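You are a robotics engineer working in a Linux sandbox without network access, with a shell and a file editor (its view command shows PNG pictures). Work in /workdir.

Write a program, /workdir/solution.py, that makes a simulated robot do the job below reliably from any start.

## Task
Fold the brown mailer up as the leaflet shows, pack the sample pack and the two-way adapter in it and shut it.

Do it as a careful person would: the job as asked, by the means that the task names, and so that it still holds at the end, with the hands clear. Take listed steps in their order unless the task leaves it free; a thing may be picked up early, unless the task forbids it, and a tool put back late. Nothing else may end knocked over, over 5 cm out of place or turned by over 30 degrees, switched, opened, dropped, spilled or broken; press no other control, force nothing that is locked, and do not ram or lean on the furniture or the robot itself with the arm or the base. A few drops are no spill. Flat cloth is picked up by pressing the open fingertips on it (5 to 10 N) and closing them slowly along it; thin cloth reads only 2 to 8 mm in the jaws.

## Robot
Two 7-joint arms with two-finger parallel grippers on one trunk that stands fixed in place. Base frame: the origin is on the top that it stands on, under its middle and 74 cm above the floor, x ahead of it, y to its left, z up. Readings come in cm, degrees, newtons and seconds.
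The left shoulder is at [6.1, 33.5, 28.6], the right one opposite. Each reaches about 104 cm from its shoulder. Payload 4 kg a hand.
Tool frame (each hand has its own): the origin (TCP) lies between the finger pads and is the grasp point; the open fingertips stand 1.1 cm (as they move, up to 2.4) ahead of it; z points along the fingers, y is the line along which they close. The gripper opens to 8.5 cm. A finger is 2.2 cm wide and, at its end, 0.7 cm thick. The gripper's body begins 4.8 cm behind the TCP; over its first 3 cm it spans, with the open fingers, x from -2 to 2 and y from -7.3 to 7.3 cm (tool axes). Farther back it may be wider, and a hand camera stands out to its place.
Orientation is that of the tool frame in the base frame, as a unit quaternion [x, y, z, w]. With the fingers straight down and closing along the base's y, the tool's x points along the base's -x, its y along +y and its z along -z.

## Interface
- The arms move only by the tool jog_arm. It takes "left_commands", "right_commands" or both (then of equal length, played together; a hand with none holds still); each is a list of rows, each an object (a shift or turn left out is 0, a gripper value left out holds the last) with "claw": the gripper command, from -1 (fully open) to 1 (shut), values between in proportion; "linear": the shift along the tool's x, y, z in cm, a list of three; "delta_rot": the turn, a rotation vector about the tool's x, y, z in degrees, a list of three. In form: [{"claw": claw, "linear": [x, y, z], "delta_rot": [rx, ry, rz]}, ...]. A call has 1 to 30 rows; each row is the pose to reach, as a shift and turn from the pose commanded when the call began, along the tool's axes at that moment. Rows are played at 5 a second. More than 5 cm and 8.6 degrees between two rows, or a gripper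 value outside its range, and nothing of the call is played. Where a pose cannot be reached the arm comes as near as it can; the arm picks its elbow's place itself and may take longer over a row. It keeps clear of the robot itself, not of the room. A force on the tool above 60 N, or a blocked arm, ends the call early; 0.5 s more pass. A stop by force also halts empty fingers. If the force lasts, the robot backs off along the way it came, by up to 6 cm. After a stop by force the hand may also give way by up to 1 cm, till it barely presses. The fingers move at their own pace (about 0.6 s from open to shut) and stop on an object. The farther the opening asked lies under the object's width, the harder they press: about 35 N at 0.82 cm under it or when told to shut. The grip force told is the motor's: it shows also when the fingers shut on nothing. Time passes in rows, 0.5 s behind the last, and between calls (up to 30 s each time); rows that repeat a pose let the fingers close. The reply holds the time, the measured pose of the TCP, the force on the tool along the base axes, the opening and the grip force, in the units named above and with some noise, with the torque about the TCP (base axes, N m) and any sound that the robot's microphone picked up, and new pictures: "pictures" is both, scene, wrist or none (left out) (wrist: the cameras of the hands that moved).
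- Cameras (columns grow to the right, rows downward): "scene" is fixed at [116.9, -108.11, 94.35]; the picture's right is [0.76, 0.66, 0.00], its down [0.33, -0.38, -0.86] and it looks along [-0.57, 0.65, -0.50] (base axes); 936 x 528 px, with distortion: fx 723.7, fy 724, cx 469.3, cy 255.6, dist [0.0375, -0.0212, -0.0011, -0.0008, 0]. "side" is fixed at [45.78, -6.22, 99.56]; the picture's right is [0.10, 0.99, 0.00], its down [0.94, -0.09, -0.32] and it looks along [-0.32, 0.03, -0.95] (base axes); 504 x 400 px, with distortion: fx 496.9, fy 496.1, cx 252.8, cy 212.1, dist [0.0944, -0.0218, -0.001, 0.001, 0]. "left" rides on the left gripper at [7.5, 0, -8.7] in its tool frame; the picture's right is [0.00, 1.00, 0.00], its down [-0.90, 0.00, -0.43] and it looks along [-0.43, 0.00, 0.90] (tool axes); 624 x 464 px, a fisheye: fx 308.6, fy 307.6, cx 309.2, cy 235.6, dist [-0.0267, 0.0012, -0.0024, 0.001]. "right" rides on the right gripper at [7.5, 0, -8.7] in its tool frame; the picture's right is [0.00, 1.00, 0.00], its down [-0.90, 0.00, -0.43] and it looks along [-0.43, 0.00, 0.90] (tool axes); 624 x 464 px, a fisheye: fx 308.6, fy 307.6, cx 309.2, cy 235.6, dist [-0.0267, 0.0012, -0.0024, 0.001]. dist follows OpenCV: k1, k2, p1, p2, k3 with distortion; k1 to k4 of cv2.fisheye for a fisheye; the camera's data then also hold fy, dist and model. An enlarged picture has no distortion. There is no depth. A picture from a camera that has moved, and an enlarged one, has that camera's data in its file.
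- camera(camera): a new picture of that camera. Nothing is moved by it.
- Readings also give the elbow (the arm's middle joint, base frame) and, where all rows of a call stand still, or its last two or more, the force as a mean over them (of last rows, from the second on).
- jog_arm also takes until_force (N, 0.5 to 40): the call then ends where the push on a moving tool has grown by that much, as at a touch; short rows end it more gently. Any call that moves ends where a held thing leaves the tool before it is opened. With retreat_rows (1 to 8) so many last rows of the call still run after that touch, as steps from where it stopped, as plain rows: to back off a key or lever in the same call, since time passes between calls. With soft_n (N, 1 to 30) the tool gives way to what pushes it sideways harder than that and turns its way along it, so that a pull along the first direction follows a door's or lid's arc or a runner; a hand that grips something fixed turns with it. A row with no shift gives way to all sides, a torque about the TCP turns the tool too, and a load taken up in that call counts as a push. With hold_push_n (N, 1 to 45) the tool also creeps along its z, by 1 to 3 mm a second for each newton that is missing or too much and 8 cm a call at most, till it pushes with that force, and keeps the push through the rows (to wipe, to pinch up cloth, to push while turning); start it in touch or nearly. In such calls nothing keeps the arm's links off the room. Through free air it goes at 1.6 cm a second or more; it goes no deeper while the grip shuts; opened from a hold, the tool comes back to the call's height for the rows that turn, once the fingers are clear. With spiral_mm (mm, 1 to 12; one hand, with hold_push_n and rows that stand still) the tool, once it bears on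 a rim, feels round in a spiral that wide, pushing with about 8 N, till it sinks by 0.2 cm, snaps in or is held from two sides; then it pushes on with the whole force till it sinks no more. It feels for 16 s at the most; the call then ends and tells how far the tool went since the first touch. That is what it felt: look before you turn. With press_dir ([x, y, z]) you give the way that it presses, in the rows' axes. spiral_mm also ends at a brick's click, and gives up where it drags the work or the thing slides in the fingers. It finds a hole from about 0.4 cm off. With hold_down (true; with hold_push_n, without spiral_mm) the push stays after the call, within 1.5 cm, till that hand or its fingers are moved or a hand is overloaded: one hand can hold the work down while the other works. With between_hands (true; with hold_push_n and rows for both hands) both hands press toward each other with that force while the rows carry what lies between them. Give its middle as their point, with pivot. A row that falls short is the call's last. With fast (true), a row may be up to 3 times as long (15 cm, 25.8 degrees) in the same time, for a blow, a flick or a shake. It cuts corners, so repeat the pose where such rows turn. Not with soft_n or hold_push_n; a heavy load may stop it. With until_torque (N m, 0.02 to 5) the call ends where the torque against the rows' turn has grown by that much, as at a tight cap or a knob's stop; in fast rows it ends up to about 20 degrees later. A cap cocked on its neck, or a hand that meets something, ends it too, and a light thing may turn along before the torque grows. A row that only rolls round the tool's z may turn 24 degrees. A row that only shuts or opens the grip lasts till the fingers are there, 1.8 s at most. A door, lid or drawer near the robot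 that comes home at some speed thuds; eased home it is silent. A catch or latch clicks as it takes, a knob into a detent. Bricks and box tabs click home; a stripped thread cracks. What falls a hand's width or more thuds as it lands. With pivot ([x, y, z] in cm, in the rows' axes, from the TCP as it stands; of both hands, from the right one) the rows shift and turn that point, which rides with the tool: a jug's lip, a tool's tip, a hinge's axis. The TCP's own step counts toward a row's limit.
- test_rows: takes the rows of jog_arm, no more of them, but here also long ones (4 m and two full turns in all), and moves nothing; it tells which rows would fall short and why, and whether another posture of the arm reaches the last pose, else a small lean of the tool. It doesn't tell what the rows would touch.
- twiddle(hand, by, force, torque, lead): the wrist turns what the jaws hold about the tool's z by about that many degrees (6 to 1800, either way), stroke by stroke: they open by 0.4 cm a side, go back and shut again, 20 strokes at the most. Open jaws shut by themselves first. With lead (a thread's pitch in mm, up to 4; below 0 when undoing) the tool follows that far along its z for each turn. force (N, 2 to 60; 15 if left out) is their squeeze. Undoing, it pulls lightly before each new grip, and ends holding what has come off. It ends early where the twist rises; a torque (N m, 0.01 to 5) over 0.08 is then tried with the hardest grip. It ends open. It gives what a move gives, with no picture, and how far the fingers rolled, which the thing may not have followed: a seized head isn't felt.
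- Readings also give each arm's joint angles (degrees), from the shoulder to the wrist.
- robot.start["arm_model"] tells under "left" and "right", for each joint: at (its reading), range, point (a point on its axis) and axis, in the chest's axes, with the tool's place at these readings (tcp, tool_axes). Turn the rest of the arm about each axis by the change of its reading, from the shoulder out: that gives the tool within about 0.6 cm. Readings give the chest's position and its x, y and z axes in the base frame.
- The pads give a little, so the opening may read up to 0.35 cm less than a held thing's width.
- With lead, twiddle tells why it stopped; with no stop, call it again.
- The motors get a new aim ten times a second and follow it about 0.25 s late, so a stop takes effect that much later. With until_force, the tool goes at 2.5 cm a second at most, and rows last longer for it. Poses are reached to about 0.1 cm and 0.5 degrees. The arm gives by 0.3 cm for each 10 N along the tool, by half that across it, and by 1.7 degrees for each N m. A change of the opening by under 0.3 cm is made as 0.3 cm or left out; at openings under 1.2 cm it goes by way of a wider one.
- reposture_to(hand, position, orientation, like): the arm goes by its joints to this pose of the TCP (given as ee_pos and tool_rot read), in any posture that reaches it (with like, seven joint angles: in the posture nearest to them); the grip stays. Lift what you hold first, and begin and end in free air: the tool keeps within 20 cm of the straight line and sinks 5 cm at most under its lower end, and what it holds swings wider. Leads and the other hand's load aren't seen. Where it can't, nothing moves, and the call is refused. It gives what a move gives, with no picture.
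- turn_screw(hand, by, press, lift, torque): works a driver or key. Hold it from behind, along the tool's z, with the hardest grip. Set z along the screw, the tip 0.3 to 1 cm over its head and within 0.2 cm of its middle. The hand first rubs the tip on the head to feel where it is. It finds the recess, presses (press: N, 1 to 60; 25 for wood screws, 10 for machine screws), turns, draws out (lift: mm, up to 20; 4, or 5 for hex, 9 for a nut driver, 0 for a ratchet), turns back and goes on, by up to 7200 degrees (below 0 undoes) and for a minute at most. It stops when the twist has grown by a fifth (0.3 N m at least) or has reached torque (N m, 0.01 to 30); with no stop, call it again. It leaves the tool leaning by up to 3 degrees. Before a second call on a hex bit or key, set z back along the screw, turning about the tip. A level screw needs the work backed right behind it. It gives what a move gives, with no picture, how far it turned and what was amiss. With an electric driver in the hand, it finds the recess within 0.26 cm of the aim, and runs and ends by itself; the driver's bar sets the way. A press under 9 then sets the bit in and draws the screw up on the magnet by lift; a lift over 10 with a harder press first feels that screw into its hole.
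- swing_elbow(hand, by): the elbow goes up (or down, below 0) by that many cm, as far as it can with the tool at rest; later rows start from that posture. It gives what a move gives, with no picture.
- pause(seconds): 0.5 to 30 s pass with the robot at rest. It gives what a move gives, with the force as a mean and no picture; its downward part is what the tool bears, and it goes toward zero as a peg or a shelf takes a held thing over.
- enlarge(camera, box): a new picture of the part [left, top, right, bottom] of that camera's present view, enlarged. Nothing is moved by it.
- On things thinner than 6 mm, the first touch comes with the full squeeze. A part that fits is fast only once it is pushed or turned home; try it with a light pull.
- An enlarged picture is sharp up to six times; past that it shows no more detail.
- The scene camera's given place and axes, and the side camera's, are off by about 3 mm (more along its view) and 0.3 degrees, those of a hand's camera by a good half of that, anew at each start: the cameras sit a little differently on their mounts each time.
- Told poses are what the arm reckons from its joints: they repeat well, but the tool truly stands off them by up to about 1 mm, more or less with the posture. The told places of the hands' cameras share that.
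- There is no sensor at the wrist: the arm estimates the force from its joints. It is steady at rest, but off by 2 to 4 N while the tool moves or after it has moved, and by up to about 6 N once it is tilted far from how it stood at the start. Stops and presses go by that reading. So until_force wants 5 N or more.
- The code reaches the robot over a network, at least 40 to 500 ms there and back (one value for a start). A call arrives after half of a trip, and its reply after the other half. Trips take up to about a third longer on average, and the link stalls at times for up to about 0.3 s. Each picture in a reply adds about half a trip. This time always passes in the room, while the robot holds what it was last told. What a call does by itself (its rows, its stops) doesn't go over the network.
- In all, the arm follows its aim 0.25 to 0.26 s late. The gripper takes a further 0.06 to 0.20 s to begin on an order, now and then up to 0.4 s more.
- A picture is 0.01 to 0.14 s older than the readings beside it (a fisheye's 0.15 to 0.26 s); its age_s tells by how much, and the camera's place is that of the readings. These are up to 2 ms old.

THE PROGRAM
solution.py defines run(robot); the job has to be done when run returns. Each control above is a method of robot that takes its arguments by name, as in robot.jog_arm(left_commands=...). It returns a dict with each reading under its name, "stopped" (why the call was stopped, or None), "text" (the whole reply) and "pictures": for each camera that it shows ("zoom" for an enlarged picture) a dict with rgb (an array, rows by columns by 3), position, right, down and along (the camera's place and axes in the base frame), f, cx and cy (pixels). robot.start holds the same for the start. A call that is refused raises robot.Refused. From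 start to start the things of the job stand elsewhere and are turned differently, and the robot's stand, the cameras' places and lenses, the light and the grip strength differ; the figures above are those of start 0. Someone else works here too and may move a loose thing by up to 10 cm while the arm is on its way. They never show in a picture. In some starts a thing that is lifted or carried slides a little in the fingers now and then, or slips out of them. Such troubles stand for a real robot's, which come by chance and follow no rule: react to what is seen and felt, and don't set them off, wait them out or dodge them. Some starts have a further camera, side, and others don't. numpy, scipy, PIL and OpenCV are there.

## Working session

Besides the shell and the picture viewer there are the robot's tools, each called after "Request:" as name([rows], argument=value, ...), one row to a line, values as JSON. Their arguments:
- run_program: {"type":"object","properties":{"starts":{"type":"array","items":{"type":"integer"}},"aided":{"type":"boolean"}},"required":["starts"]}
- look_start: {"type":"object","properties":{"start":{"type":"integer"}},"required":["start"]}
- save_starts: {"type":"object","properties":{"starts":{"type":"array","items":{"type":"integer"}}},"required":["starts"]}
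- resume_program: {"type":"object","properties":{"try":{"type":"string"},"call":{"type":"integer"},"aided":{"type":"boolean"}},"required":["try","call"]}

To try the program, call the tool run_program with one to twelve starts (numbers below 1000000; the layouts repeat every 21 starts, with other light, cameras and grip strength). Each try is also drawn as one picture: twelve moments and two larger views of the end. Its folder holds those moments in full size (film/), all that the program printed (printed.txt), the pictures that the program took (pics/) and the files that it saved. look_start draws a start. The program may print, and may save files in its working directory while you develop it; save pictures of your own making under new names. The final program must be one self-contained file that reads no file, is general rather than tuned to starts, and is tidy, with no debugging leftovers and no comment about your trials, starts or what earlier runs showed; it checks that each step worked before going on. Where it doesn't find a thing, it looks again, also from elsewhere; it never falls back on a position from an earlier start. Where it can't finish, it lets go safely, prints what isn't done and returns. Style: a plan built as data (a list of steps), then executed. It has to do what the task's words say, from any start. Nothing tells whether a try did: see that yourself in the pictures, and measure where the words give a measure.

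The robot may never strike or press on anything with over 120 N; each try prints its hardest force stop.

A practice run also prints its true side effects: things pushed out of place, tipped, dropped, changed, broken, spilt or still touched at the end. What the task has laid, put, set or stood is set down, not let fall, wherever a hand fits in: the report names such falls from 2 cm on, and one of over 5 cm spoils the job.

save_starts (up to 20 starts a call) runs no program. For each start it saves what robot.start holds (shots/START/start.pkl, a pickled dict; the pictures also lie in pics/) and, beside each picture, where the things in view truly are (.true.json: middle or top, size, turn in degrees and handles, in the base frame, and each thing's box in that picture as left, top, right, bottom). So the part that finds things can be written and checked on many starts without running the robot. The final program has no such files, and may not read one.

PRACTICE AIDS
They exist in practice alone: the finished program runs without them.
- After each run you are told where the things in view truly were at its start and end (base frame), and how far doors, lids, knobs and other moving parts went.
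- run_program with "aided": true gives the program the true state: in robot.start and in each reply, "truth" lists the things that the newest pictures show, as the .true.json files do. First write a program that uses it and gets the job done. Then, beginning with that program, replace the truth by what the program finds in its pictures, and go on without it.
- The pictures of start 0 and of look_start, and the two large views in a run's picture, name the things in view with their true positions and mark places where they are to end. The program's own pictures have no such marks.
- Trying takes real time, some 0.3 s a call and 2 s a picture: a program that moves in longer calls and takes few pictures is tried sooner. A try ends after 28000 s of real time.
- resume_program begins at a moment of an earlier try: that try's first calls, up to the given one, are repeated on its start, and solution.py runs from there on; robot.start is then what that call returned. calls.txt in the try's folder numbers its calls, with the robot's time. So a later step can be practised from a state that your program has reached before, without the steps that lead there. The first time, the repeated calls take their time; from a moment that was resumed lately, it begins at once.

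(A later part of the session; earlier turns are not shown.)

```bash
cd /workdir; sed -n 330,640p src/e_fold.py; cat src/g_shut.py src/h_plan.py
```

```text
def swing_back_wall(job, hand, goal, tolerance):
    """Turns the hand that holds a back ear about the back wall's hinge until the wall stands at the goal."""
    arms = job.arms
    job.folds["back"] = job.box["back"]
    for _ in range(3):
        way = goal - job.folds["back"]
        if abs(way) < tolerance:
            break
        hinge, axis = at(job.box, hand, 0, 5.9, .15)[:3], np.r_[heading(job.box["yaw"]), 0]
        angles = np.linspace(0, way, 2 + int(abs(way) / 6))[1:]
        arms.move({hand: [swung(arms.aim[hand], hinge, angle * axis) for angle in angles]})
        check_pinch(job, hand, .3)
        if abs(job.angle("back", (goal, goal - 10, goal - 25, goal - 45)) - goal) > 12:
            break
    if abs(job.folds["back"] - goal) > 6:
        let_go(job, hand)
        raise Failed("the back wall does not follow the hand")


def glance_at_back_wall(job):
    """About how steeply the back wall stands."""
    choices = [{"back": angle} for angle in (job.box["back"], 88, 70, 55, 40, 25, 10)]
    return likeliest(job.box, job.eyes.views(), choices, job.box.branch("back"))["back"]


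def raise_back(job, hand):
    """Raises the back wall hand over hand. The other hand is left holding it upright."""
    def back_angle():
        return job.angle("back", (job.folds["back"], *range(0, 91, 10)))

    if "back ear" not in job.holds.values():
        job.folds["back"] = glance_at_back_wall(job) if "back" in job.folds else 0
        hold_floor(job, -hand)
        angle = back_angle()
        if angle < 48:
            take_back_ear(job, hand, angle, 52, 75)
            swing_back_wall(job, hand, 52, 2.5)
    if job.holds[-hand] != "back ear":
        clear(job, -hand)
        angle = back_angle()
        take_back_ear(job, -hand, angle, 91, 38 + max(51 - angle, 0))
    if job.holds[hand] == "back ear":
        let_go(job, hand, 3, 8)
    if not job.holds[hand]:
        press_floor(job, hand, 3, 0, 8, 25)
    swing_back_wall(job, -hand, NEARLY_UPRIGHT, 1.3)
    clear(job, hand)
    job.folds["lid"] = 0


def keep_back_up(job, hand):
    """Raises the back wall anew if it has slipped from the other hand."""
    if job.holds[-hand] != "back ear" or glance_at_back_wall(job) < 78:
        for h in HANDS:
            if job.holds[h] == "back ear":
                let_go(job, h)
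        clear(job, *HANDS)
        raise_back(job, hand)


def is_at(box, x, y, yaw):
    return np.linalg.norm(box.centre - (x, y)) < 1.5 and abs(box["yaw"] - yaw) < 4


def slide_held(job, x, y, yaw):
    """Slides the mailer to a place with the hands that hold it."""
    box, arms = job.box, job.arms
    shift, twist = np.array([x - box["x"], y - box["y"], 0]), np.array([0, 0, yaw - box["yaw"]])
    paths, widths = {}, {hand: arms.width(hand) for hand in HANDS if job.holds[hand]}
    for hand in HANDS:
        if hand in widths:
            poses = [shifted(swung(arms.aim[hand], np.r_[box.centre, 0], share * twist), share * shift)
                     for share in np.linspace(0, 1, 5)]
            paths[hand] = [raised(p, .2) for p in poses] + poses[-1:]
        elif shift[1] * hand > 0:
            arms.travel({hand: shifted(hover(job, hand), shift * [0, 1, 0])})
    arms.move(paths, step=1.5, holding=True)
    job.box = box.at(x, y, yaw)
    for hand, width in widths.items():
        check_pinch(job, hand, width)


def centre_box(job, hand):
    """Slides the mailer by both back ears to where the side walls are rolled in. This hand then lets go."""
    keep_back_up(job, hand)
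    box = job.look()
    place = rolling_place(job, box.place)
    if not is_at(box, *place):
        for h in HANDS:
            if not job.holds[h]:
                take_back_ear(job, h, box["back"], box["back"], 38)
        slide_held(job, *place)
        require(is_at(job.look(), *place), "the mailer is not where it was slid")
    if job.holds[hand]:
        let_go(job, hand, 2.5)
        clear(job, hand)


# ---------------------------------------------------------------- rolling the side walls

DRAW_RADIUS = 4.2
SIDE_STATES = {"shut": (90, 90, 90), "flat": (0, 0, 0), "creased": (52, 45, 65), "lifted": (22, 0, 0),
               "raised": (50, 2, 2), "bent": (50, 40, 5)}


def astride(box, hand, x, z, opening=0., lean=0., y=1.5):
    """A pose at a side wall, by the inner fingertip's inner corner (x, z), leaning outward by `lean`."""
    half = opening / 2 + .75
    p = within_reach(box, hand, x + half * cos(lean), y, z - half * sin(lean), lean_y=-12, opening=opening)
    p[4:6] += hand * lean * heading(box["yaw"])
    return p


def on_wall(box, hand, x, z, opening=0.):
    return within_reach(box, hand, x, 0, z, lean_y=-12, opening=opening)


def reach_beside(job, hand):
    """Brings a fingertip down to the table beside a side flap. An item that it meets there is pushed aside."""
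    arms, goal = job.arms, astride(job.box, hand, 24, 1.3, lean=45)
    arms.travel({hand: [astride(job.box, hand, 25, 12, lean=45), raised(goal, 3)]})
    if not arms.move({hand: goal}, step=.5, until_force=12) and arms.aim[hand][2] > goal[2] + .6:
        clear(job, hand)
        views, here = job.eyes.views(), [job.box.place] * 2
        for name in list(job.found):
            item = job.sight(name, views, job.items[name].centre)
            if item and is_beside(job, hand, item) and room_for_work(job, item.points("rim"), here) < .8:
                push_out(job, name, lambda spot: room_for_work(job, spot[None], here) + 3)
        raise Failed("something lies beside the side flap")


def under_flap(box, hand, angle, radius=11.6, lean=45.):
    return astride(box, hand, 9.33 + radius * cos(angle), .15 + radius * sin(angle), lean=lean)


def get_under_flap(job, hand):
    """The holding hand tips the mailer, so that this hand's fingertip gets under the flat side flap."""
    arms, box, holder = job.arms, job.box, -hand
    level, width, pivot = arms.aim[holder], arms.width(holder), at(box, holder, 9.33, 0, 0)[:3]
    tipped = [swung(level, pivot, hand * angle * np.r_[front_of(box), 0]) for angle in (2, 4, 6.5)]
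    try:
        arms.move({holder: tipped}, dwell=1)
        check_pinch(job, holder, width)
        require(arms.move({hand: astride(box, hand, 20.9, 1.3, lean=45)}, step=1, until_force=8),
                "the side flap has not come up")
        arms.move({holder: tipped[1::-1] + [level], hand: [under_flap(box, hand, a) for a in (8, 11, 14)]})
        check_pinch(job, holder, width)
        require(job.holds[holder] != "back ear" or glance_at_back_wall(job) > 78, "the back wall has slipped")
    except Failed:
        arms.move({hand: astride(box, hand, 24.5, 1.5, lean=45)}, step=1)
        arms.move({holder: level}, step=.5, until_force=15)
        let_go(job, holder)
        raise
    arms.press(holder, 12)


def raise_side(job, hand, flat):
    """Pushes a side flap upright."""
    reach_beside(job, hand)
    if flat:
        get_under_flap(job, hand)
    path = ((14, 11.6, 45), (24, 11.6, 45), (35, 11.5, 45), (45, 11.2, 45), (55, 10.7, 42), (65, 10.2, 36),
            (75, 9.8, 30), (83, 9.5, 25), (89, 9.3, 20))
    job.arms.move({hand: [under_flap(job.box, hand, *k) for k in path]}, step=1.2)


def bend_over(job, hand):
    """Bends the flap over the upright outer wall and spreads the fingers across it."""
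    def over(angle, distance, lean, opening=0.):
        return astride(job.box, hand, 9.33 + distance * cos(angle), 6.45 + distance * sin(angle), opening, lean)

    path = (100, 3, 15), (115, 2.8, 12), (130, 3, 9), (145, 3.8, 6), (158, 4.8, 3), (168, DRAW_RADIUS + 1.45, 0)
    job.arms.move({hand: [over(*k) for k in path]}, step=.6)
    job.arms.move({hand: over(168, DRAW_RADIUS + 1.45, 0, DRAW_RADIUS + 1.8)}, step=.5, dwell=1)


def gather_side(job, hand):
    """Pushes a creased side wall that stands half open upright, with the fingers spread across it."""
    def by_outer_finger(x, z, opening, lean):
        return astride(job.box, hand, x - (opening + .75) * cos(lean), z + (opening + .75) * sin(lean), opening, lean)

    job.arms.travel({hand: [by_outer_finger(19, 12, 8, 45), by_outer_finger(15, 3, 8, 45)]})
    path = (9.6, 3, 8, 45), (9.6, 3.6, 7, 32), (9.6, 4.3, 6, 18), (9.7, 4.8, 5.6, 6)
    job.arms.move({hand: [by_outer_finger(*k) for k in path]}, step=.8)


def squeezing(box, hand, x, z, opening, lean=0.):
    half = opening / 2 + .75
    return astride(box, hand, x - half * cos(lean), z + half * sin(lean), opening, lean)


def squeeze_side(job, hand, first):
    """Draws the inner wall down from the angle `first` and squeezes it against the ears."""
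    arms, box = job.arms, job.box

    def drawing(angle, outer, lean):
        x = 8.67 - DRAW_RADIUS * cos(angle) - .15 * sin(angle)
        z = 6.33 - DRAW_RADIUS * sin(angle) + .15 * cos(angle)
        return astride(box, hand, x - .75 * cos(lean), z + .75 * sin(lean), outer - x - 3.7 * sin(lean), lean)

    job.holds[hand] = "side flap"
    for part in (((2, 10.5, 0), (13, 10.4, 0)), ((24, 10.2, 0), (36, 9.9, -4)), ((46, 9.7, -8), (56, 9.6, -10)),
                 ((63, 9.55, -10),)):
        if part[0][0] >= first:
            arms.move({hand: [drawing(*k) for k in part]}, step=.5)
    for x, opening, lean in ((8.75, 1.9, -8), (8.85, 1.3, -6), (8.95, .7, -3), (9, 0, 0), (8.95, 0, 3), (9, 0, 0)):
        arms.move({hand: squeezing(box, hand, x, 2.85, opening, lean)}, step=.5, dwell=1)
    check_pinch(job, hand, 1)


def seat_tabs(job, hand):
    """Drags the pinched inner wall down into the floor's slots, then presses on the ridge till the tabs click."""
    arms, box = job.arms, job.box
    pinched, top, clicks = arms.aim[hand], arms.measured(hand)[2], arms.clicks
    for depth in (1, 1.3, 1.6, 1.9, 2.2):
        arms.move({hand: raised(pinched, -depth)}, step=.4, dwell=1)
        if top - arms.measured(hand)[2] > .35:
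            break
    slack = raised(pinched, arms.measured(hand)[2] - pinched[2] - .2)
    arms.move({hand: slack}, step=.5)
    for opening in (1.3, 2.6):
        arms.move({hand: opened(slack, opening)}, step=.5, dwell=1)
    job.holds[hand] = None
    arms.travel({hand: [on_wall(box, hand, 9, 8, 2.6), on_wall(box, hand, 8.35, 8)]})
    arms.move({hand: on_wall(box, hand, 8.35, 7)}, dwell=2)
    arms.press(hand, 25, rows=6)
    height = 7 + arms.aim[hand][2] - on_wall(box, hand, 8.35, 7)[2]
    arms.rise(hand, 1.5)
    clear(job, hand)
    return arms.clicks > clicks or 6 < height < 6.45


def side_state(job, hand):
    """Looks how far a side has been folded."""
    keys = [(part, hand) for part in ("outer", "ridge", "inner")]
    choices = [dict(zip(keys, angles)) for angles in SIDE_STATES.values()]
    job.views = job.eyes.views()
    box = likeliest(job.box.varied(job.folds), job.views, choices, keys)
    job.folds.update({key: box[key] for key in keys})
    job.look()
    return list(SIDE_STATES)[choices.index({key: box[key] for key in keys})]


def roll_side(job, hand):
    """Folds a side wall up and over the ears and presses its tabs into the floor's slots."""
    if hand == job.lead:
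        keep_back_up(job, hand)
    else:
        take_wall(job, -hand)
    state = side_state(job, hand)
    if state != "shut" and job.holds[-hand] == "back ear":
        swing_back_wall(job, -hand, NEARLY_UPRIGHT, 1.8)
        if not 84 < job.box["front"] < 92:
            true_front(job, hand)
    if state == "shut":
        pinch_wall(job, hand, "side flap")
    elif state == "creased":
        gather_side(job, hand)
        squeeze_side(job, hand, 24)
    else:
        if job.angle(("front ear", hand), (86, 75, 60, 40)) < 78:
            turn_front_ear(job, hand)
        raise_side(job, hand, state == "flat")
        bend_over(job, hand)
        squeeze_side(job, hand, 0)
    seated = seat_tabs(job, hand)
    require(side_state(job, hand) == "shut", "the side wall has sprung open")
    require(seated, "the tabs are not in their slots")
    job.folds.update({"front": 89, "back": 89})


def pinch_wall(job, hand, what):
    arms, box = job.arms, job.box
    arms.travel({hand: [on_wall(box, hand, 8.9, 12, 3), on_wall(box, hand, 8.9, 8.5, 3)]})
    arms.move({hand: on_wall(box, hand, 8.9, 2.8, 3)})
    pinch(job, hand, on_wall(box, hand, 9, 2.8), 1, what)


def take_wall(job, hand):
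    """This hand takes the mailer by its finished side wall and the other lets go."""
    if not job.holds[hand]:
        job.look()
        pinch_wall(job, hand, "side wall")
    if job.holds[-hand]:
        let_go(job, -hand)
        clear(job, -hand)


def packing_place(job):
    return min(job.edge - 6.5, 30), 0, 90


def set_box_back(job, hand):
    """Slides the box wholly onto the table."""
    take_wall(job, hand)
    job.arms.rise(hand, .3)
    job.look()
    slide_held(job, *packing_place(job))
    let_go(job, hand)
    clear(job, *HANDS)
    require(is_at(job.look(), *packing_place(job)), "the box is not where it was slid")


def check_open_box(job):
    """Looks at the open box and slides it back to its place if it has been moved. Returns the lid's gape."""
    gape = gape_of(job, 91, 80, 70, 60, 45, 30)
    if any(job.holds.values()) or gape > 80 and not is_at(job.box, *packing_place(job)):
        set_box_back(job, job.lead)
    return gape


# ---------------------------------------------------------------- shutting the lid
# The lid's `gape` is 0 when it is shut and 90 when it stands upright.

def gape_of(job, *choices):
    back = job.folds["back"]
    job.angle("lid", [180 - back - gape for gape in choices])
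    return 180 - job.box["back"] - job.box["lid"]


def on_wing(box, hand, angle, gape, opening=0., away=0.):
    p = at(box, hand, 8.25 + 2.8 * cos(angle), 6.2 - 2.8 * sin(angle), 13.85,
           90 - angle, 4 * cos(angle), -4 * sin(angle), opening)
    return withdrawn(swung(p, at(box, LEFT, 0, 6.2, 6.45)[:3], (90 - gape) * np.r_[heading(box["yaw"]), 0]), away)


def on_lid(box, hand, gape, above=0.):
    return by_corner(at(box, hand, 3, 6.75 - 5.5 * cos(gape) + .15 * sin(gape),
                        6.45 + 5.5 * sin(gape) + .15 * cos(gape) + above, 90))


def heel(box, hand, ahead, height):
    """A hand leaning forward, by its fingertips' rear edge, from the box's middle and the walls' top."""
    return at(box, hand, 0, -ahead - 1.1 * cos(12), 6.45 + height - 1.1 * sin(12), 0, 0, -12)


def on_tuck(box, hand, gape, slope, along=3.3, above=0.):
    """On the tuck flap, which rises by `slope` from the lid's edge."""
    off = .15 + above
    return heel(box, hand, -5.85 + 11.43 * cos(gape) + along * cos(slope) - off * sin(slope),
                11.43 * sin(gape) + along * sin(slope) + off * cos(slope))


def fold_wings(job, hand):
    """Both hands turn the wings in and lower the lid; this hand then presses the lid down to crease it."""
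    arms, gape = job.arms, check_open_box(job)
    wings = {h: job.angle(("wing", h), (82, 55, 28, 0)) if ("wing", h) in job.folds else 0 for h in HANDS}
    if gape < 48 and min(wings.values()) > 70:
        return
    box, high, low = job.box, 93 if min(wings.values()) < 70 else gape, 43 if job.backdrop else 38

    def drop_wing(h):
        arms.move({h: on_wing(box, h, 90, low)}, step=.5)
        arms.move({h: opened(arms.aim[h], 2.6)}, step=.5, dwell=2)
        job.holds[h] = None
        aside = np.r_[6 * h * heading(box["yaw"]), 3]
        away = withdrawn(arms.aim[h], 4.5)
        arms.travel({h: [away, shifted(away, aside), shifted(away, 1.5 * aside) * [1, 1, 1, 1, .6, .6, 1]]}, step=2)

    for h in HANDS:
        arms.lift_elbow(h)
        job.folds["wing", h] = wings[h]
    arms.travel({h: [shifted(on_wing(box, h, wings[h], gape, 3.5, 7), np.r_[9 * h * heading(box["yaw"]), 0]),
                     on_wing(box, h, wings[h], gape, 3.5, 6)] for h in HANDS})
    arms.move({h: on_wing(box, h, wings[h], gape, 3.5) for h in HANDS})
    job.holds = dict.fromkeys(HANDS, "wing")
    arms.move({h: on_wing(box, h, wings[h], gape) for h in HANDS}, step=.5, dwell=2)
    for h in HANDS:
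        check_pinch(job, h, .3)
    arms.move({h: [on_wing(box, h, *k) for k in np.linspace((wings[h], gape), (98, high), 13)[1:]] for h in HANDS})
    arms.move({h: [raised(on_wing(box, h, 98, g), -.1) for g in np.linspace(high - 5, low, 10)] for h in HANDS})
    for h in HANDS:
        check_pinch(job, h, .3)
    job.folds.update({"lid": 90 - low, "back": 90, ("wing", LEFT): 90, ("wing", RIGHT): 90})
    drop_wing(hand)
    arms.travel({hand: [at(box, hand, 18, -5, 24, 45), on_lid(box, hand, low, 10), on_lid(box, hand, low, 1)]})
    box = job.look()
    arms.move({hand: on_lid(box, hand, low)}, step=.5)
    drop_wing(-hand)
    arms.move({hand: [on_lid(box, hand, g) for g in (37, 30, 22, 14, 7, 0, -1)]}, dwell=10)
    require(arms.measured(hand)[2] - arms.aim[hand][2] < .5, "the lid does not go down")
    arms.move({hand: [on_lid(box, hand, g) for g in (7, 14, 22, 30, 37, 43)] + [on_lid(box, hand, 43, 8)]})
    clear(job, *HANDS)
    require(gape_of(job, 27, 15, 40, 55, 70, 85) < 48, "the lid has sprung open")


def hold_box(job, hand):
    """Presses on the top of a side wall."""
    if job.holds[hand] != "press":
        p = at(job.look(), hand, 9.95, 2.5, 6.8, 90, 10)
        job.arms.travel({hand: [raised(p, 10), p]})
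        job.holds[hand] = "press"
        job.arms.press(hand, 30)
        require(job.arms.aim[hand][2] > 6, "the side wall was missed")
    return job.look()


def crease_tuck(job, hand):
    """Breaks the tuck flap's crease over the front wall, then pushes the flap under the lid."""
    arms, box = job.arms, hold_box(job, -hand)
    arms.travel({hand: [raised(on_tuck(box, hand, 40, 40, 4.9, 2), 2) + [0, 12 * hand, 0, 0, 0, 0, 0],
                        on_tuck(box, hand, 40, 40, 4.9, 2)]})
    arms.move({hand: [on_tuck(box, hand, g, g, 4.9, g / 20) for g in (30, 20, 10, 3)]})
    for angles in ((0, 8, 16, 24), (32, 40, 48), (55, 61)):
        arms.move({hand: [heel(box, hand, 6.05 + (4.4 - a / 150) * cos(a), .2 - (4.4 - a / 150) * sin(a))
                          for a in angles]}, step=.6, dwell=1)
    arms.move({hand: [heel(box, hand, 10, -2.5), heel(box, hand, 13, -.3)]}, step=1, dwell=2)
    arms.move({hand: [heel(box, hand, *k) for k in ((10, -.3), (8.5, 0), (7, .6), (5.5, .8), (3.6, .8))]}, step=.6)
    arms.wait(3)
    arms.move({hand: heel(box, hand, 13, .8)}, step=1)
    arms.travel({hand: heel(box, hand, 14, 14)})
    job.folds.update({"lid": 50, "tuck": 60})
    gape_of(job, 40, 30, 20, 50)
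    require(job.angle("tuck", (60, 75, 45, 30, 15, 0)) > 37, "the tuck flap is not creased")


def shut_lid(job, hand):
    """Steers the tuck flap in behind the front wall and presses the lid home."""
    arms, box = job.arms, hold_box(job, -hand)
    arms.travel({hand: [heel(box, hand, 13, 14), on_tuck(box, hand, 50, -8, above=2)]})
    arms.move({hand: [on_tuck(box, hand, g, g - 58) for g in (50, 44, 38, 33)]}, step=1)
    bending = (33, -35), (33, -45), (33, -55), (33, -65), (34, -75), (34, -86)
    lowering = (29, -87), (24, -86), (20, -85)
    for path in (bending, lowering):
        arms.move({hand: [on_tuck(box, hand, *k) for k in path]}, step=.6)
    off = on_tuck(box, hand, 20, -84, above=1.2)
    arms.move({hand: [off, raised(off, 7)]}, step=2)
    arms.travel({hand: [at(box, hand, 0, -3.5, z, 0, 0, -5) for z in (14, 11)]})
    arms.move({hand: at(box, hand, 0, -3.5, 6.6, 0, 0, -5)}, step=.6, dwell=5)
    arms.rise(hand, 6)
    clear(job, *HANDS)
    job.folds["tuck"] = 90
    arms.travel({h: at(box, h, 15, 7, 18, 85) for h in HANDS})
    gape = gape_of(job, 0, 22, 40)
    clear(job, *HANDS)
    require(gape < 7, "the lid does not stay shut")
    require(job.angle("tuck", (90, 60, 30)) > 75, "the tuck flap is outside")


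# ---------------------------------------------------------------- the plan

Step = namedtuple("Step", "what action arguments tries needed", defaults=[True])
LEAD, OTHER = "lead hand", "other hand"

PLAN = [
    Step("find the mailer", survey, (), 3),
    Step("stand a back ear up as a handle", raise_handle, (LEAD,), 3),
    Step("turn the mailer round", turn_round, (LEAD,), 3),
    Step("lay the sample pack out of the way", make_room, ("sample pack", False), 3, needed=False),
    Step("lay the adapter out of the way", make_room, ("adapter", False), 3, needed=False),
    Step("fold the front wall up", raise_front, (), 4),
    Step("slide the mailer out to the work place", carry_blank, (), 4),
    Step("lay the sample pack within reach", make_room, ("sample pack", True), 3, needed=False),
    Step("lay the adapter within reach", make_room, ("adapter", True), 3, needed=False),
    Step("fold the first front ear in", fold_front_ear, (OTHER,), 3),
    Step("fold the first back ear in", fold_back_ear, (OTHER,), 4),
    Step("fold the second front ear in", fold_front_ear, (LEAD,), 3),
    Step("fold the second back ear in", fold_back_ear, (LEAD,), 4),
    Step("set the front wall upright", true_front, (LEAD,), 2),
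    Step("fold the back wall up", raise_back, (LEAD,), 4),
    Step("bring the mailer before the robot", centre_box, (LEAD,), 3),
    Step("roll the first side wall in", roll_side, (LEAD,), 4),
    Step("change hands", take_wall, (LEAD,), 2),
    Step("roll the second side wall in", roll_side, (OTHER,), 4),
    Step("set the box back from the table's edge", set_box_back, (LEAD,), 3),
    Step("pack the sample pack", pack, ("sample pack",), 6),
    Step("pack the adapter", pack, ("adapter",), 6),
    Step("fold the lid's wings in", fold_wings, (OTHER,), 3),
    Step("crease the tuck flap", crease_tuck, (OTHER,), 2),
    Step("shut the lid", shut_lid, (OTHER,), 2),
]


def steadies(job, hand):
    """Whether the hand keeps the half-folded mailer in shape."""
    pinches = job.holds[hand] in ("back ear", "side wall") and .1 < job.arms.width(hand) < 1.4
    return pinches or job.holds[hand] == "press"


def back_off(job, hands):
    """Lets go of whatever the hands hold and takes them clear of the work."""
    for hand in sorted(hands, key=lambda h: job.arms.aim[h][2]):
        try:
            if job.holds[hand] in job.items:
                put_down(job, hand)
            elif job.holds[hand] not in (None, "press"):
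                let_go(job, hand, min(job.arms.width(hand) + 2.5, 8.5))
            retire(job, [hand])
        except (Failed, job.arms.robot.Refused) as trouble:
            print(f"The {HAND_NAME[hand]} hand could not back off: {trouble}.")


def carry_out(job, step):
    for _ in range(step.tries):
        hands = {LEAD: job.lead, OTHER: -job.lead}
        try:
            untangle(job)
            step.action(job, *[hands.get(argument, argument) for argument in step.arguments])
            return True
        except (Failed, job.arms.robot.Refused) as trouble:
            print(f"Trouble with '{step.what}': {trouble}.")
            back_off(job, [hand for hand in HANDS if not steadies(job, hand)])
    back_off(job, HANDS)
    return False


def run(robot):
    job = Job(robot)
    for number, step in enumerate(PLAN):
        if not carry_out(job, step) and step.needed:
            print("Not done: " + "; ".join(left.what for left in PLAN[number:]) + ".")
            return
    print("The mailer is folded, packed and shut.")
```

```bash
cd /workdir; cat src/b_vis.py; cat src/z_dbg.py
```

```text
# ---------------------------------------------------------------- the things' shapes and colours

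def ramp(value, low, high):
    return np.clip((value - low) / (high - low), 0, 1)


def tints(rgb):
    """Brightness, red over blue and green over both, the last two as shares of the whole."""
    red, green, blue = np.moveaxis(rgb, -1, 0)
    total = red + green + blue + 15
    return total / 3, (red - blue) / total, (green - (red + blue) / 2) / total


def is_card(rgb):
    light, warm, green = tints(rgb)
    return ramp(warm, .05, .10) * ramp(green, -.04, -.02) * ramp(green, .07, .05) * ramp(light, 30, 45)


def is_blue(rgb):
    light, warm, green = tints(rgb)
    return ramp(warm, -.10, -.18) * ramp(green, .07, .04) * ramp(light, 25, 40)


def is_white(rgb):
    light, warm, green = tints(rgb)
    return ramp(light, 105, 150) * ramp(abs(warm), .10, .07) * ramp(abs(green), .06, .04)


def is_table(rgb):
    light, warm, green = tints(rgb)
    return ramp(light, 150, 120) * ramp(abs(warm), .10, .07) * ramp(abs(green), .05, .03)


class Part:
    """A convex prism; with a parent, it turns up about a hinge that runs across `outward`."""

    def __init__(self, outline, top=.3, bottom=0., parent=None, hinge=(0, 0), outward=(1, 0)):
        corners = cv2.convexHull(np.float32(outline))[:, 0].astype(float)
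        sides = np.roll(corners, -1, 0) - corners
        normals = unit(sides[:, ::-1] * [1, -1])
        self.parent, self.corners = parent, corners
        self.hinge, self.axis = np.r_[hinge, .15], np.array([outward[1], -outward[0], 0])
        self.normals = np.r_[lifted(normals, 0), [[0, 0, 1], [0, 0, -1]]]
        self.offsets = np.r_[(normals * corners).sum(1), top, -bottom]
        lines = [(np.r_[a, z], np.r_[b, 0]) for a, b in zip(corners, sides) for z in (bottom, top)]
        lines += [(np.r_[a, bottom], np.array([0, 0, top - bottom])) for a in corners]
        rim = [(a + b * (k + .5) / n, unit(b)) for a, b in lines
               for n in [int(np.linalg.norm(b) / .7)] for k in range(n)]
        self.rim, self.tangents = map(np.array, zip(*rim))
        face = lifted(grid(*[np.arange(a + .6, b, 1.1) for a, b in zip(corners.min(0), corners.max(0))]), top)
        self.face = face[(face @ self.normals[:-2].T < self.offsets[:-2] - .35).all(1)]

    def hit(self, origin, rays, limit):
        speed, room = rays @ self.normals.T, self.offsets - self.normals @ origin
        with np.errstate(divide="ignore", invalid="ignore"):
            reach = room / speed
        enter = np.where(speed < 0, reach, 0).max(1)
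        leave = np.where(speed >= 0, reach, np.inf).min(1)
        return enter < np.minimum(leave, limit)


def mailer_parts():
    parts = {
        "floor": Part(rectangle(-9.33, 9.33, -5.9, 5.9)),
        "front": Part(rectangle(-9, 9, -12.2, -5.9), parent="floor", hinge=(0, -5.9), outward=(0, -1)),
        "back": Part(rectangle(-9, 9, 5.9, 12.2), parent="floor", hinge=(0, 5.9), outward=(0, 1)),
        "lid": Part(rectangle(-8.25, 8.25, 12.2, 23.63), parent="back", hinge=(0, 12.2), outward=(0, 1)),
        "tuck": Part(symmetric([(7.75, 23.63), (7.75, 27.35), (7.16, 28.76), (5.75, 29.35)]),
                     parent="lid", hinge=(0, 23.63), outward=(0, 1)),
    }
    ear = [(9, 6.2), (14.1, 6.2), (14.4, 6.5), (14.4, 10.4), (11.95, 11.75), (9, 12.03)]
    wing = [(8.25, 23.05), (13.6, 21.1), (13.6, 17.4), (12.05, 14.74), (10.67, 13.4), (9.28, 12.6), (8.25, 12.43)]
    for h in HANDS:
        for name, outline, parent, hinge in (
                ("front ear", [(x, -y) for x, y in ear], "front", 9),
                ("back ear", ear, "back", 9),
                ("wing", wing, "lid", 8.25),
                ("outer", rectangle(9.33, 15.63, -6.1, 6.1), "floor", 9.33),
                ("ridge", rectangle(15.63, 16.3, -5.9, 5.9), ("outer", h), 15.63),
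                ("inner", [(16.3, -5.63), (22.45, -5.35), (22.45, 5.35), (16.3, 5.63)], ("ridge", h), 16.3)):
            parts[name, h] = Part([(h * x, y) for x, y in outline],
                                  parent=parent, hinge=(h * hinge, 0), outward=(h, 0))
    return parts


class Thing:
    """A shape with a colour. Its state holds its place and the angle of each hinge."""

    def __init__(self, name, parts, colour):
        self.name, self.parts, self.colour = name, parts, colour
        self.state = dict.fromkeys(["x", "y", "z", "yaw", "pitch"] + [k for k in parts if parts[k].parent], 0.)

    def __getitem__(self, key):
        return self.state[key]

    def varied(self, changes):
        other = copy.copy(self)
        other.state = {**self.state, **changes}
        return other

    def at(self, x, y, yaw):
        return self.varied({"x": x, "y": y, "yaw": yaw})

    @property
    def centre(self):
        return np.array([self["x"], self["y"]])

    @property
    def place(self):
        return np.array([self["x"], self["y"], self["yaw"]])

    def frames(self):
        rotation = turn([0, 0, self["yaw"]]) @ turn([0, self["pitch"], 0])
        frames = {None: rigid(rotation, [self["x"], self["y"], self["z"]])}
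        for key, part in self.parts.items():
            swing = turn(part.axis * self.state.get(key, 0))
            frames[key] = frames[part.parent] @ rigid(swing, part.hinge - swing @ part.hinge)
        return frames

    def points(self, kind, keys=None):
        frames = self.frames()
        return np.concatenate([moved(frames[k], getattr(self.parts[k], kind)) for k in keys or self.parts])

    def tangents(self):
        frames = self.frames()
        return np.concatenate([p.tangents @ frames[k][:3, :3].T for k, p in self.parts.items()])

    def hit(self, origin, targets, limit=np.inf):
        """Whether the rays from the origin through the targets meet the thing; the targets are at 1."""
        frames, found = self.frames(), np.zeros(len(targets), bool)
        for key, part in self.parts.items():
            rotation, shift = frames[key][:3, :3], frames[key][:3, 3]
            found |= part.hit((origin - shift) @ rotation, (targets - origin) @ rotation, limit)
        return found

    def branch(self, key):
        """The part and all that hang on it."""
        return [key] + [k for child, p in self.parts.items() if p.parent == key for k in self.branch(child)]


# ---------------------------------------------------------------- seeing

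TABLE_GREY, CARD_BROWN = 58, 72


def white_balance(views):
    """The gains that make the table grey in one camera's views. It is the darkest thing near the robot."""
    colours = np.concatenate([view.near_table() for view in views])
    if len(colours) < 100:
        return np.ones(3)
    darkest = colours[np.argsort(colours.sum(1))][len(colours) // 20:len(colours) // 4].mean(0)
    return np.clip(darkest.mean() / darkest, .8, 1.25)


class View:
    """One picture with its camera, corrected by `mount` and `gains`, and the balls that stand for the robot in it."""

    def __init__(self, name, picture, mount, gains, balls):
        self.name, self.picture, self.balls, self.screens = name, picture, balls, []
        self.place(mount)
        self.develop(gains)

    def develop(self, gains):
        """Takes the colour cast out, and brings an underexposed scene picture up to the table's usual grey."""
        rgb = self.picture["rgb"]
        self.rgb = np.float32(rgb * gains ** ramp(rgb, 255., 215.))
        table = self.near_table() if self.name == "scene" else []
        grey = np.percentile(table.mean(1), 35) if len(table) > 50 else TABLE_GREY
        if grey < .7 * TABLE_GREY:
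            self.rgb *= TABLE_GREY / max(grey, 8)

    def near_table(self):
        """The colours seen on the table near the robot."""
        points = lifted(grid(np.arange(6, 28), np.arange(-48, 49, 2)), 0)
        return self.colours(points)[self.sees(points)]

    def past(self, screen):
        """The same view, blind to what a known thing hides."""
        other = copy.copy(self)
        other.screens = self.screens + [screen]
        return other

    def place(self, mount):
        axes = np.array([self.picture[k] for k in ("right", "down", "along")])
        self.origin = self.picture["position"] + mount[:3] @ axes
        self.axes = turn(mount[3:]).T @ axes

    def pixels(self, points):
        lens = self.picture
        x, y, z = np.moveaxis((points - self.origin) @ self.axes.T, -1, 0)
        k = lens.get("dist")
        if lens.get("model") == "fisheye":
            radius = np.hypot(x, y) + 1e-9
            angle = np.minimum(np.arctan2(radius, z), 1.5)
            scale = angle * np.polyval([*k[3::-1], 1], angle ** 2) / radius
            a, b = x * scale, y * scale
        else:
            a, b = np.clip([x, y] / np.maximum(z, 1e-3), -1.2, 1.2)
            if k is not None:
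                r2 = a * a + b * b
                scale = np.polyval([k[4], k[1], k[0], 1], r2)
                a, b = (a * scale + 2 * k[2] * a * b + k[3] * (r2 + 2 * a * a),
                        b * scale + 2 * k[3] * a * b + k[2] * (r2 + 2 * b * b))
        return lens["f"] * a + lens["cx"], lens.get("fy", lens["f"]) * b + lens["cy"]

    def colours(self, points):
        u, v = (np.float32(c).reshape(len(points), -1) for c in self.pixels(points))
        return cv2.remap(self.rgb, u, v, cv2.INTER_LINEAR).reshape(points.shape)

    def sees(self, points):
        """Whether the points are in the picture and not behind the robot."""
        u, v = self.pixels(points)
        rows, columns = self.rgb.shape[:2]
        seen = (u > 6) & (u < columns - 7) & (v > 6) & (v < rows - 7)
        if self.picture.get("model") == "fisheye":
            seen &= np.hypot(u - columns / 2, v - rows / 2) < .48 * columns
        rays, centres = points[seen] - self.origin, self.balls[:, :3] - self.origin
        along = unit(rays) @ centres.T
        nearest = np.clip(along, 0, np.linalg.norm(rays, axis=1)[:, None])
        misses = (centres ** 2).sum(1) - 2 * nearest * along + nearest ** 2
        seen[seen] = (misses > self.balls[:, 3] ** 2).all(1)
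        for screen in self.screens:
            seen[seen] = ~screen.hit(self.origin, points[seen], .98)
        return seen

    def outline(self, thing):
        """The visible points of the thing's silhouette: their indices, places and outward normals."""
        points = thing.points("rim")
        index = np.flatnonzero(self.sees(points))
        points = points[index]
        normals = unit(np.cross(points - self.origin, thing.tangents()[index]))
        normals[thing.hit(self.origin, points + .03 * normals)] *= -1
        keep = thing.hit(self.origin, points - .25 * normals)
        for distance in (.03, .35, .7):
            keep &= ~thing.hit(self.origin, points + distance * normals)
        return index[keep], points[keep], normals[keep]

    def edges(self, thing, reach):
        """For each silhouette point, how far out the picture shows the edge, and how surely."""
        index, points, normals = self.outline(thing)
        if len(index) < 4:
            return index[:0], points[:0], normals[:0], np.zeros(0), np.zeros(0)
        pixel = np.linalg.norm(points - self.origin, axis=1) / self.picture["f"]
        count = int(min(reach / np.median(pixel), 40)) + 6
        offsets = np.arange(-count, count + 1) * pixel[:, None]
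        colours = self.colours(points[:, None] + offsets[..., None] * normals[:, None])
        inside = cv2.blur(thing.colour(cv2.blur(colours, (3, 1))), (2, 1))
        gate = inside[:, 2:-5] * (1 - inside[:, 6:-1])
        slope = np.linalg.norm(colours[:, 2:] - colours[:, :-2], axis=-1)
        merit = gate * slope[:, 3:-2] / (1 + (offsets[:, 4:-3] / reach) ** 2)
        rows, best = np.arange(len(index)), merit.argmax(1)
        around = np.stack([slope[rows, best + 3 + k] for k in range(-2, 3)], 1) ** 2 + 1e-6
        offset = offsets[rows, best + 4] + pixel * (around @ np.arange(-2, 3)) / around.sum(1)
        return index, points, normals, offset, gate[rows, best] * ramp(slope[rows, best + 3], 5, 20)


def evidence(views, colour, points):
    """For each point: in how many views it has the colour, and in how many it plainly has not."""
    has, lacks = np.zeros((2, len(points)))
    for view in views:
        seen = view.sees(points)
        if seen.any():
            match = colour(view.colours(points[seen]))
            has[seen] += match
            lacks[seen] += 1 - match
    return has, lacks


def search(thing, views, xs, ys, yaws, ring=False, keep=1):
    """The places, on a grid of 1 cm, where the thing's colour best fills its shape."""
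    shape = thing.at(0, 0, 0)
    inner = shape.points("face")
    inner = inner[::1 + len(inner) // 400]
    outer = np.zeros((0, 3))
    if ring:
        outer = grid(np.arange(-30, 31), np.arange(-30, 35)).astype(float)
        gap = np.linalg.norm(outer[:, None] - shape.points("rim")[:, :2], axis=-1).min(1)
        outer = lifted(outer, inner[:, 2].min() * .7)
        outer = outer[(gap > 1.5) & (gap < 2.6) & ~shape.hit(np.array([0, 0, 1e4]), outer)]
    points, signs = np.r_[inner, outer], np.r_[np.ones(len(inner)), -np.ones(len(outer))]
    margin = int(np.linalg.norm(points[:, :2], axis=1).max()) + 2
    xs, ys = (np.arange(int(a) - margin, int(b) + margin + 1) for a, b in (xs, ys))
    levels, layers = np.round(points[:, 2] / 1.5), []
    for level in np.unique(levels):
        for sign in np.unique(signs[levels == level]):
            chosen = points[(levels == level) & (signs == sign)]
            has, lacks = evidence(views, thing.colour, lifted(grid(xs, ys), chosen[:, 2].mean()))
            worth = has - 1.5 * lacks if sign > 0 else .3 * lacks - has
            layers.append((chosen[:, :2], np.float32(worth / (has + lacks + 1)).reshape(len(xs), len(ys))))
    scores = []
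    for yaw in yaws:
        score = 0
        for chosen, worth in layers:
            kernel = np.zeros((2 * margin + 1,) * 2, np.float32)
            cells = np.round(chosen @ turn([0, 0, yaw])[:2, :2].T).astype(int) + margin
            np.add.at(kernel, tuple(cells.T), 1)
            score = score + cv2.matchTemplate(worth, kernel, cv2.TM_CCORR)
        scores.append(score)
    scores, found = np.array(scores), []
    for _ in range(keep):
        k, i, j = np.unravel_index(scores.argmax(), scores.shape)
        found.append(thing.at(xs[margin + i], ys[margin + j], yaws[k]))
        scores[:, max(i - 5, 0):i + 6, max(j - 5, 0):j + 6] = -np.inf
    return found


def fit(thing, views, doubts, mounts=None, reaches=(2, 1.2, .7, .4, .3)):
    """Pulls the thing's silhouette onto the edges in the pictures.

    `doubts` names the free entries of its state with how far each may be off. With `mounts`,
    the cameras' corrections are found as well and written there.
    """
    keys, names = list(doubts), sorted({view.name for view in views})
    spreads = [doubts[k] for k in keys]
    for name in names:
        size = (1 if name in HAND_NAME.values() else 2) * (.17 if mounts else .04)
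        spreads += [size] * 6
    prior = np.diag(np.array(spreads, float) ** -2)
    start, change = thing, np.zeros(len(spreads))
    for reach in reaches:
        rim = thing.points("rim")
        motion = np.stack([thing.varied({k: thing[k] + .01}).points("rim") - rim for k in keys], -1) / .01
        rows, targets, weights = [], [], []
        for view in views:
            index, points, normals, offset, sure = view.edges(thing, reach)
            row = np.zeros((len(index), len(spreads)))
            row[:, :len(keys)] = np.einsum("pi,pik->pk", normals, motion[index])
            first = len(keys) + 6 * names.index(view.name)
            row[:, first:first + 3] = -normals @ view.axes.T
            row[:, first + 3:first + 6] = -np.radians(np.cross(points - view.origin, normals) @ view.axes.T)
            pixel = np.linalg.norm(points - view.origin, axis=1) / view.picture["f"]
            rows.append(row), targets.append(offset), weights.append(sure / (.1 ** 2 + pixel ** 2))
        rows, targets, weights = np.concatenate(rows), np.concatenate(targets), np.concatenate(weights)
        step = np.zeros(len(spreads))
        for scale in np.array([1, .5, .3, .3]) * reach:
            weighted = rows.T * weights / (1 + ((targets - rows @ step) / scale) ** 2) ** 2
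            step = np.linalg.solve(weighted @ rows + prior, weighted @ targets - prior @ change)
        if not mounts:
            step[len(keys):] = 0
        change += step
        thing = start.varied({k: start[k] + change[i] for i, k in enumerate(keys)})
        if mounts:
            for i, name in enumerate(names):
                mounts[name] = mounts[name] + step[len(keys) + 6 * i:][:6]
            for view in views:
                view.place(mounts[view.name])
    return thing


def support(thing, views):
    """The share of the thing's visible silhouette that the pictures bear out."""
    found = [view.edges(thing, .4)[3:] for view in views]
    offset, sure = (np.concatenate(column) for column in zip(*found))
    return np.sum((sure > .4) & (abs(offset) < .3)) / (len(sure) + 8)


def credit(item, views):
    """How well a block stands out in the pictures: by its edges, its own colour and another one all round it."""
    rim = item.points("rim")
    around = rim + 1.6 * lifted(unit(rim[:, :2] - item.centre), 0)
    around[:, 2] = item["z"]
    has, lacks = evidence(views, item.colour, item.points("face"))
    stray, bare = evidence([view.past(item) for view in views], item.colour, around)
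    return (support(item, views) ** .5 * ramp(has.sum() / (has + lacks + .05).sum(), .4, .75)
            * ramp(stray.sum() / (stray + bare + .02).sum(), .3, .1) * ramp((bare > .5).mean(), .25, .65))


def likeliest(thing, views, choices, keys):
    """Of several variations of the thing's state, the one whose parts `keys` best explain the pictures."""
    options = [thing.varied(choice) for choice in choices]
    points = np.concatenate([option.points("face", keys) for option in options])
    points = points[::1 + len(points) // 2500]
    scores = np.zeros(len(options))
    for view in views:
        seen = points[view.sees(points)]
        if len(seen):
            match = 2 * thing.colour(view.colours(seen)) - 1
            scores += [match @ option.hit(view.origin, seen) for option in options]
    return options[np.flatnonzero(scores >= scores.max() - 2)[0]]


def chain(points, radius):
    """Balls (x, y, z, radius) that cover a line through the points."""
    pieces = [np.linspace(a, b, 2 + int(np.linalg.norm(np.subtract(a, b)) / radius))
              for a, b in zip(points, points[1:])]
    return lifted(np.concatenate(pieces), radius)


def tool_frame(reading, hand):
    name = HAND_NAME[hand]
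    return rigid(Rotation.from_quat(reading[name + "_tool_rot"]).as_matrix(), reading[name + "_ee_pos"])


def hand_balls(tool, opening, with_camera=True):
    balls = [chain(moved(tool, [(0, 0, -31), (0, 0, -16)]), 5.2)]
    for side in (1, -1):
        finger = [(0, side * (opening / 2 + .5), 1.2), (0, side * (opening / 2 + 1), -2), (0, side * 5.3, -6)]
        balls += [chain(moved(tool, finger), 1.7), chain(moved(tool, [(0, side * 2, -7), (0, side * 2, -13)]), 3.8)]
    if with_camera:
        balls.append(chain(moved(tool, [(7.5, -3.5, -10.5), (7.5, 3.5, -10.5), (-4, 0, -11)]), 2.8))
    return np.concatenate(balls)


def robot_balls(reading, camera):
    balls = [chain([(0, 0, 2), (0, 0, 10)], 5.5), chain([(0, 0, 10), (0, 0, 90)], 2.5)]
    for hand, name in HAND_NAME.items():
        tool = tool_frame(reading, hand)
        joints = [shoulder(hand) * [1, 1, 0], shoulder(hand), reading[name + "_elbow"], moved(tool, (0, 0, -31))]
        balls += [chain(joints, 5.6), hand_balls(tool, reading[name + "_width"], camera != name)]
    return np.concatenate(balls)


# ======== DEV WRAPPER
import pickle, sys, builtins, time
_L=open('log.txt','w');_T={};_S={'n':0,'look':0,'shown':{},'low':99,'job':None}
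def log(*a): _L.write(' '.join(map(str,a))+'\n');_L.flush()
def print(*a): builtins.print(*a);log('!!',*a)
_K={'front':'front wall','back':'back wall','lid':'lid','tuck':'tuck flap','outer':'outer wall','ridge':'wall top','inner':'inner wall','wing':'lid wing','front ear':'front ear','back ear':'back ear'}
def _tn(k): return _K[k] if isinstance(k,str) else ('right ' if k[1]>0 else 'left ')+_K[k[0]]
def _sn(k): return {'front':'fw','back':'bw','lid':'lid','tuck':'tk'}[k] if isinstance(k,str) else {'outer':'O','ridge':'T','inner':'I','wing':'W','front ear':'fe','back ear':'be'}[k[0]]+('L' if k[1]>0 else 'R')
def _who():
    f=sys._getframe(2);n=[]
    while f and f.f_code.co_name!='carry_out':
        if f.f_code.co_name not in('move','travel','call','<listcomp>','views','_look','<lambda>','act'): n.append(f.f_code.co_name)
        f=f.f_back
    return '<'.join(n[:2])
def _changes():
    out=[]
    for k in _S['job'].box.parts:
        t=_T.get(_tn(k)) if k!='floor' else None
        if t and abs(t['now']-_S['shown'].get(k,0))>1.5: _S['shown'][k]=t['now'];out.append(f"{_sn(k)}={t['now']:.0f}")
    for n in ('brown mailer','sample pack','two-way adapter'):
        if n in _T:
            t=_T[n];v=np.r_[t['centre'],t['yaw']/8,t['tilt']/8]
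            if np.abs(v-_S['shown'].get(n,0)).max()>.15: _S['shown'][n]=v;out.append(f"{n[0]}@{t['centre']} {t['yaw']:.0f}/{t['tilt']}".replace(', ',','))
    for n in _T:
        if 'hinge' not in _T[n] and 'now' not in _T[n] and n in('leaflet','masking tape','marker pen'):
            v=np.r_[_T[n]['centre']];o=_S['shown'].setdefault(n,v)
            if np.abs(v-o).max()>.35: _S['shown'][n]=v;out.append(f"MOVED {n}{v}")
    return ' '.join(out)
class _Spy:
    def __init__(s,r): s._r=r;s.start=r.start;s.Refused=r.Refused;s.note(r.start)
    def note(s,r):
        for t in r.get('truth') or []: _T[t['name'].replace('brown mailer ','')]=t
    def __getattr__(s,name):
        def call(**kw):
            _S['n']+=1;r=getattr(s._r,name)(**kw);s.note(r);_S['t']=r.get('clock',_S.get('t',0))
            if name=='test_rows' and 'fall short' in r['text']: log('. test',r['text'][:4],re.search(r'\(row.*?;.*?;',r['text']+'(row;;')[0][:90])
            if name=='jog_arm':
                ex=[l[:230] for l in r['text'].split('\n') if not l.startswith(('clock','left_','right_','chest','stops so far')) and 'joints allow' not in l]
                f=lambda v:','.join('%.0f'%x for x in v)
                F=[f"{n[0].upper()}F({f(r[n+'_contact_force'])})w{r[n+'_width']:.1f}" for n in('left','right') if n+'_commands' in kw and np.linalg.norm(r[n+'_contact_force'])>5.5 and 'hold_push_n' not in kw]
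                low=[f"{n}elbow({f(r[n+'_elbow'])})" for n in('left','right') if n+'_commands' in kw and r[n+'_elbow'][2]<33]
                ch=_changes()
                if ex or F or ch or low: log('*' if [e for e in ex if 'left the tool' not in e and 'click' not in e] or low or 'MOVED' in ch else '.',f"#{_S['n']} t{r['clock']:.0f}",_who(),*F,*low,ch,*[e if 'left the tool' not in e else 'LEFT' for e in ex])
            return r
        return call
def _err(job):
    t=_T.get('brown mailer');b=job.box
    if not t: return 'at %.1f,%.1f,%.1f '%(b['x'],b['y'],b['yaw'])+' '.join(f"{_sn(k)}={b[k]:.0f}" for k in job.folds)
    e=b.centre-t['centre'][:2]
    return 'err %.2f,%.2f,%.1f '%(*e,wrap(b['yaw']-t['yaw']))+' '.join(f"{_sn(k)}{b[k]-_T[_tn(k)]['now']:+.0f}" for k in job.folds if _tn(k) in _T and abs(b[k]-_T[_tn(k)]['now'])>2.5)
def _dump(job,tag):
    _S['look']+=1
    pickle.dump(dict(tag=tag,views=[(v.name,{**v.picture,'rgb':cv2.imencode('.png',v.picture['rgb'])[1]},v.balls) for v in job.views],mounts=job.eyes.mounts,gains=job.eyes.gains,box=job.box.state,folds=dict(job.folds),truth=dict(_T),items={k:v.state for k,v in job.items.items()}),open('look%03d.pkl'%_S['look'],'wb'))
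_look0=Job.look
def _look(job):
    try: return _look0(job)
    finally: _dump(job,_who());log('L',f"{_S['look']} #{_S['n']}",_who(),'s%.2f'%support(job.box,job.views),_err(job))
Job.look=_look
_angle0=Job.angle
def _angle(job,key,ch):
    a=_angle0(job,key,ch);log('A',_sn(key),'%.1f'%a,'true',_T.get(_tn(key),{}).get('now'));return a
Job.angle=_angle
_sight0=Job.sight
def _sight(job,name,views,near=None,**k):
    it=_sight0(job,name,views,near,**k);t=_T.get({'adapter':'two-way adapter'}.get(name,name));keep=job.views;job.views=views;_dump(job,'sight '+name);job.views=keep
    log('I',_S['look'],name,it and '%.1f,%.1f,%.0f s%.2f'%(it['x'],it['y'],it['yaw'],support(it,views)),'true',t and (t['centre'],t['yaw']));return it
Job.sight=_sight
_cg0=choose_grasp
def choose_grasp(job,item,leans,dest):
    t=time.time();c=_cg0(job,item,leans,dest);log('G',item.name,c and (c[0].hand,round(c[0].facing),c[0].lean,c[1][:4].round().tolist()),'%.0fs'%(time.time()-t));return c
def _state(job): return dict(box=job.box.state,folds=dict(job.folds),holds=dict(job.holds),edge=job.edge,table_end=job.table_end,backdrop=job.backdrop,lead=job.lead,mounts=job.eyes.mounts,gains=job.eyes.gains,cameras=job.eyes.cameras,found=set(job.found),items={k:v.state for k,v in job.items.items()},aim={h:job.arms.aim[h].tolist() for h in HANDS},n=_S['n'])
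_co0=carry_out
def carry_out(job,step):
    log('==',PLAN.index(step),step.what,[np.round(job.arms.reading[n+'_joint angles'][:3]).astype(int).tolist() for n in('left','right')],f"#{_S['n']} t{_S.get('t',0):.0f}");pickle.dump(_state(job),open('state%02d.pkl'%PLAN.index(step),'wb'))
    ok=_co0(job,step)
    if step is PLAN[0]: job.views=job.overview;_dump(job,'survey')
    if step is PLAN[0]: log('E %.1f'%(job.edge or 0),_err(job))
    return ok
def run(robot):
    job=_S['job']=Job(_Spy(robot))
    if NOSIDE: job.eyes.cameras=job.eyes.cameras[:3]
    if RESUME:
        s=RESUME;job.box.state=s['box'];job.folds=s['folds'];job.holds=s['holds'];job.edge=s['edge'];job.table_end=s.get('table_end',s['edge']);job.backdrop=s.get('backdrop');job.lead=s['lead'];job.eyes.mounts={k:np.array(v) for k,v in s['mounts'].items()};job.found=s['found'];job.eyes.gains.update({k:np.array(v) for k,v in s.get('gains',{}).items()});_S['n']=s['n']
        for k,v in s['items'].items(): job.items[k].state=v
        job.arms.aim={h:np.array(v) for h,v in s['aim'].items()}
    for step in PLAN[FIRST:LAST]:
        if not carry_out(job,step) and step.needed: log('FAILED',step.what);break
    else: log('DONE',f"t{_S.get('t',0):.0f}")
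    log('END',_changes())
_gl0=glance_at_back_wall
def glance_at_back_wall(job):
    v=job.eyes.views;keep=job.views
    def spy(*a): job.views=v(*a);return job.views
    job.eyes.views=spy
    try: a=_gl0(job)
    finally: del job.eyes.views
    _dump(job,'glance');job.views=keep;log('B',_S['look'],'glance %.0f'%a,'true',_T.get('back wall',{}).get('now'));return a
_pr0=Arms.press
def _press(a,hand,force,*k,**kw):
    z=a.aim[hand][2];_pr0(a,hand,force,*k,**kw)
    if sys._getframe(1).f_code.co_name=='seat_tabs': log('P press from %.2f to %.2f'%(z,a.aim[hand][2]),a.force(hand).round(0),'clicks',a.clicks,'lean',a.aim[hand][4:6].round(0))
Arms.press=_press
```

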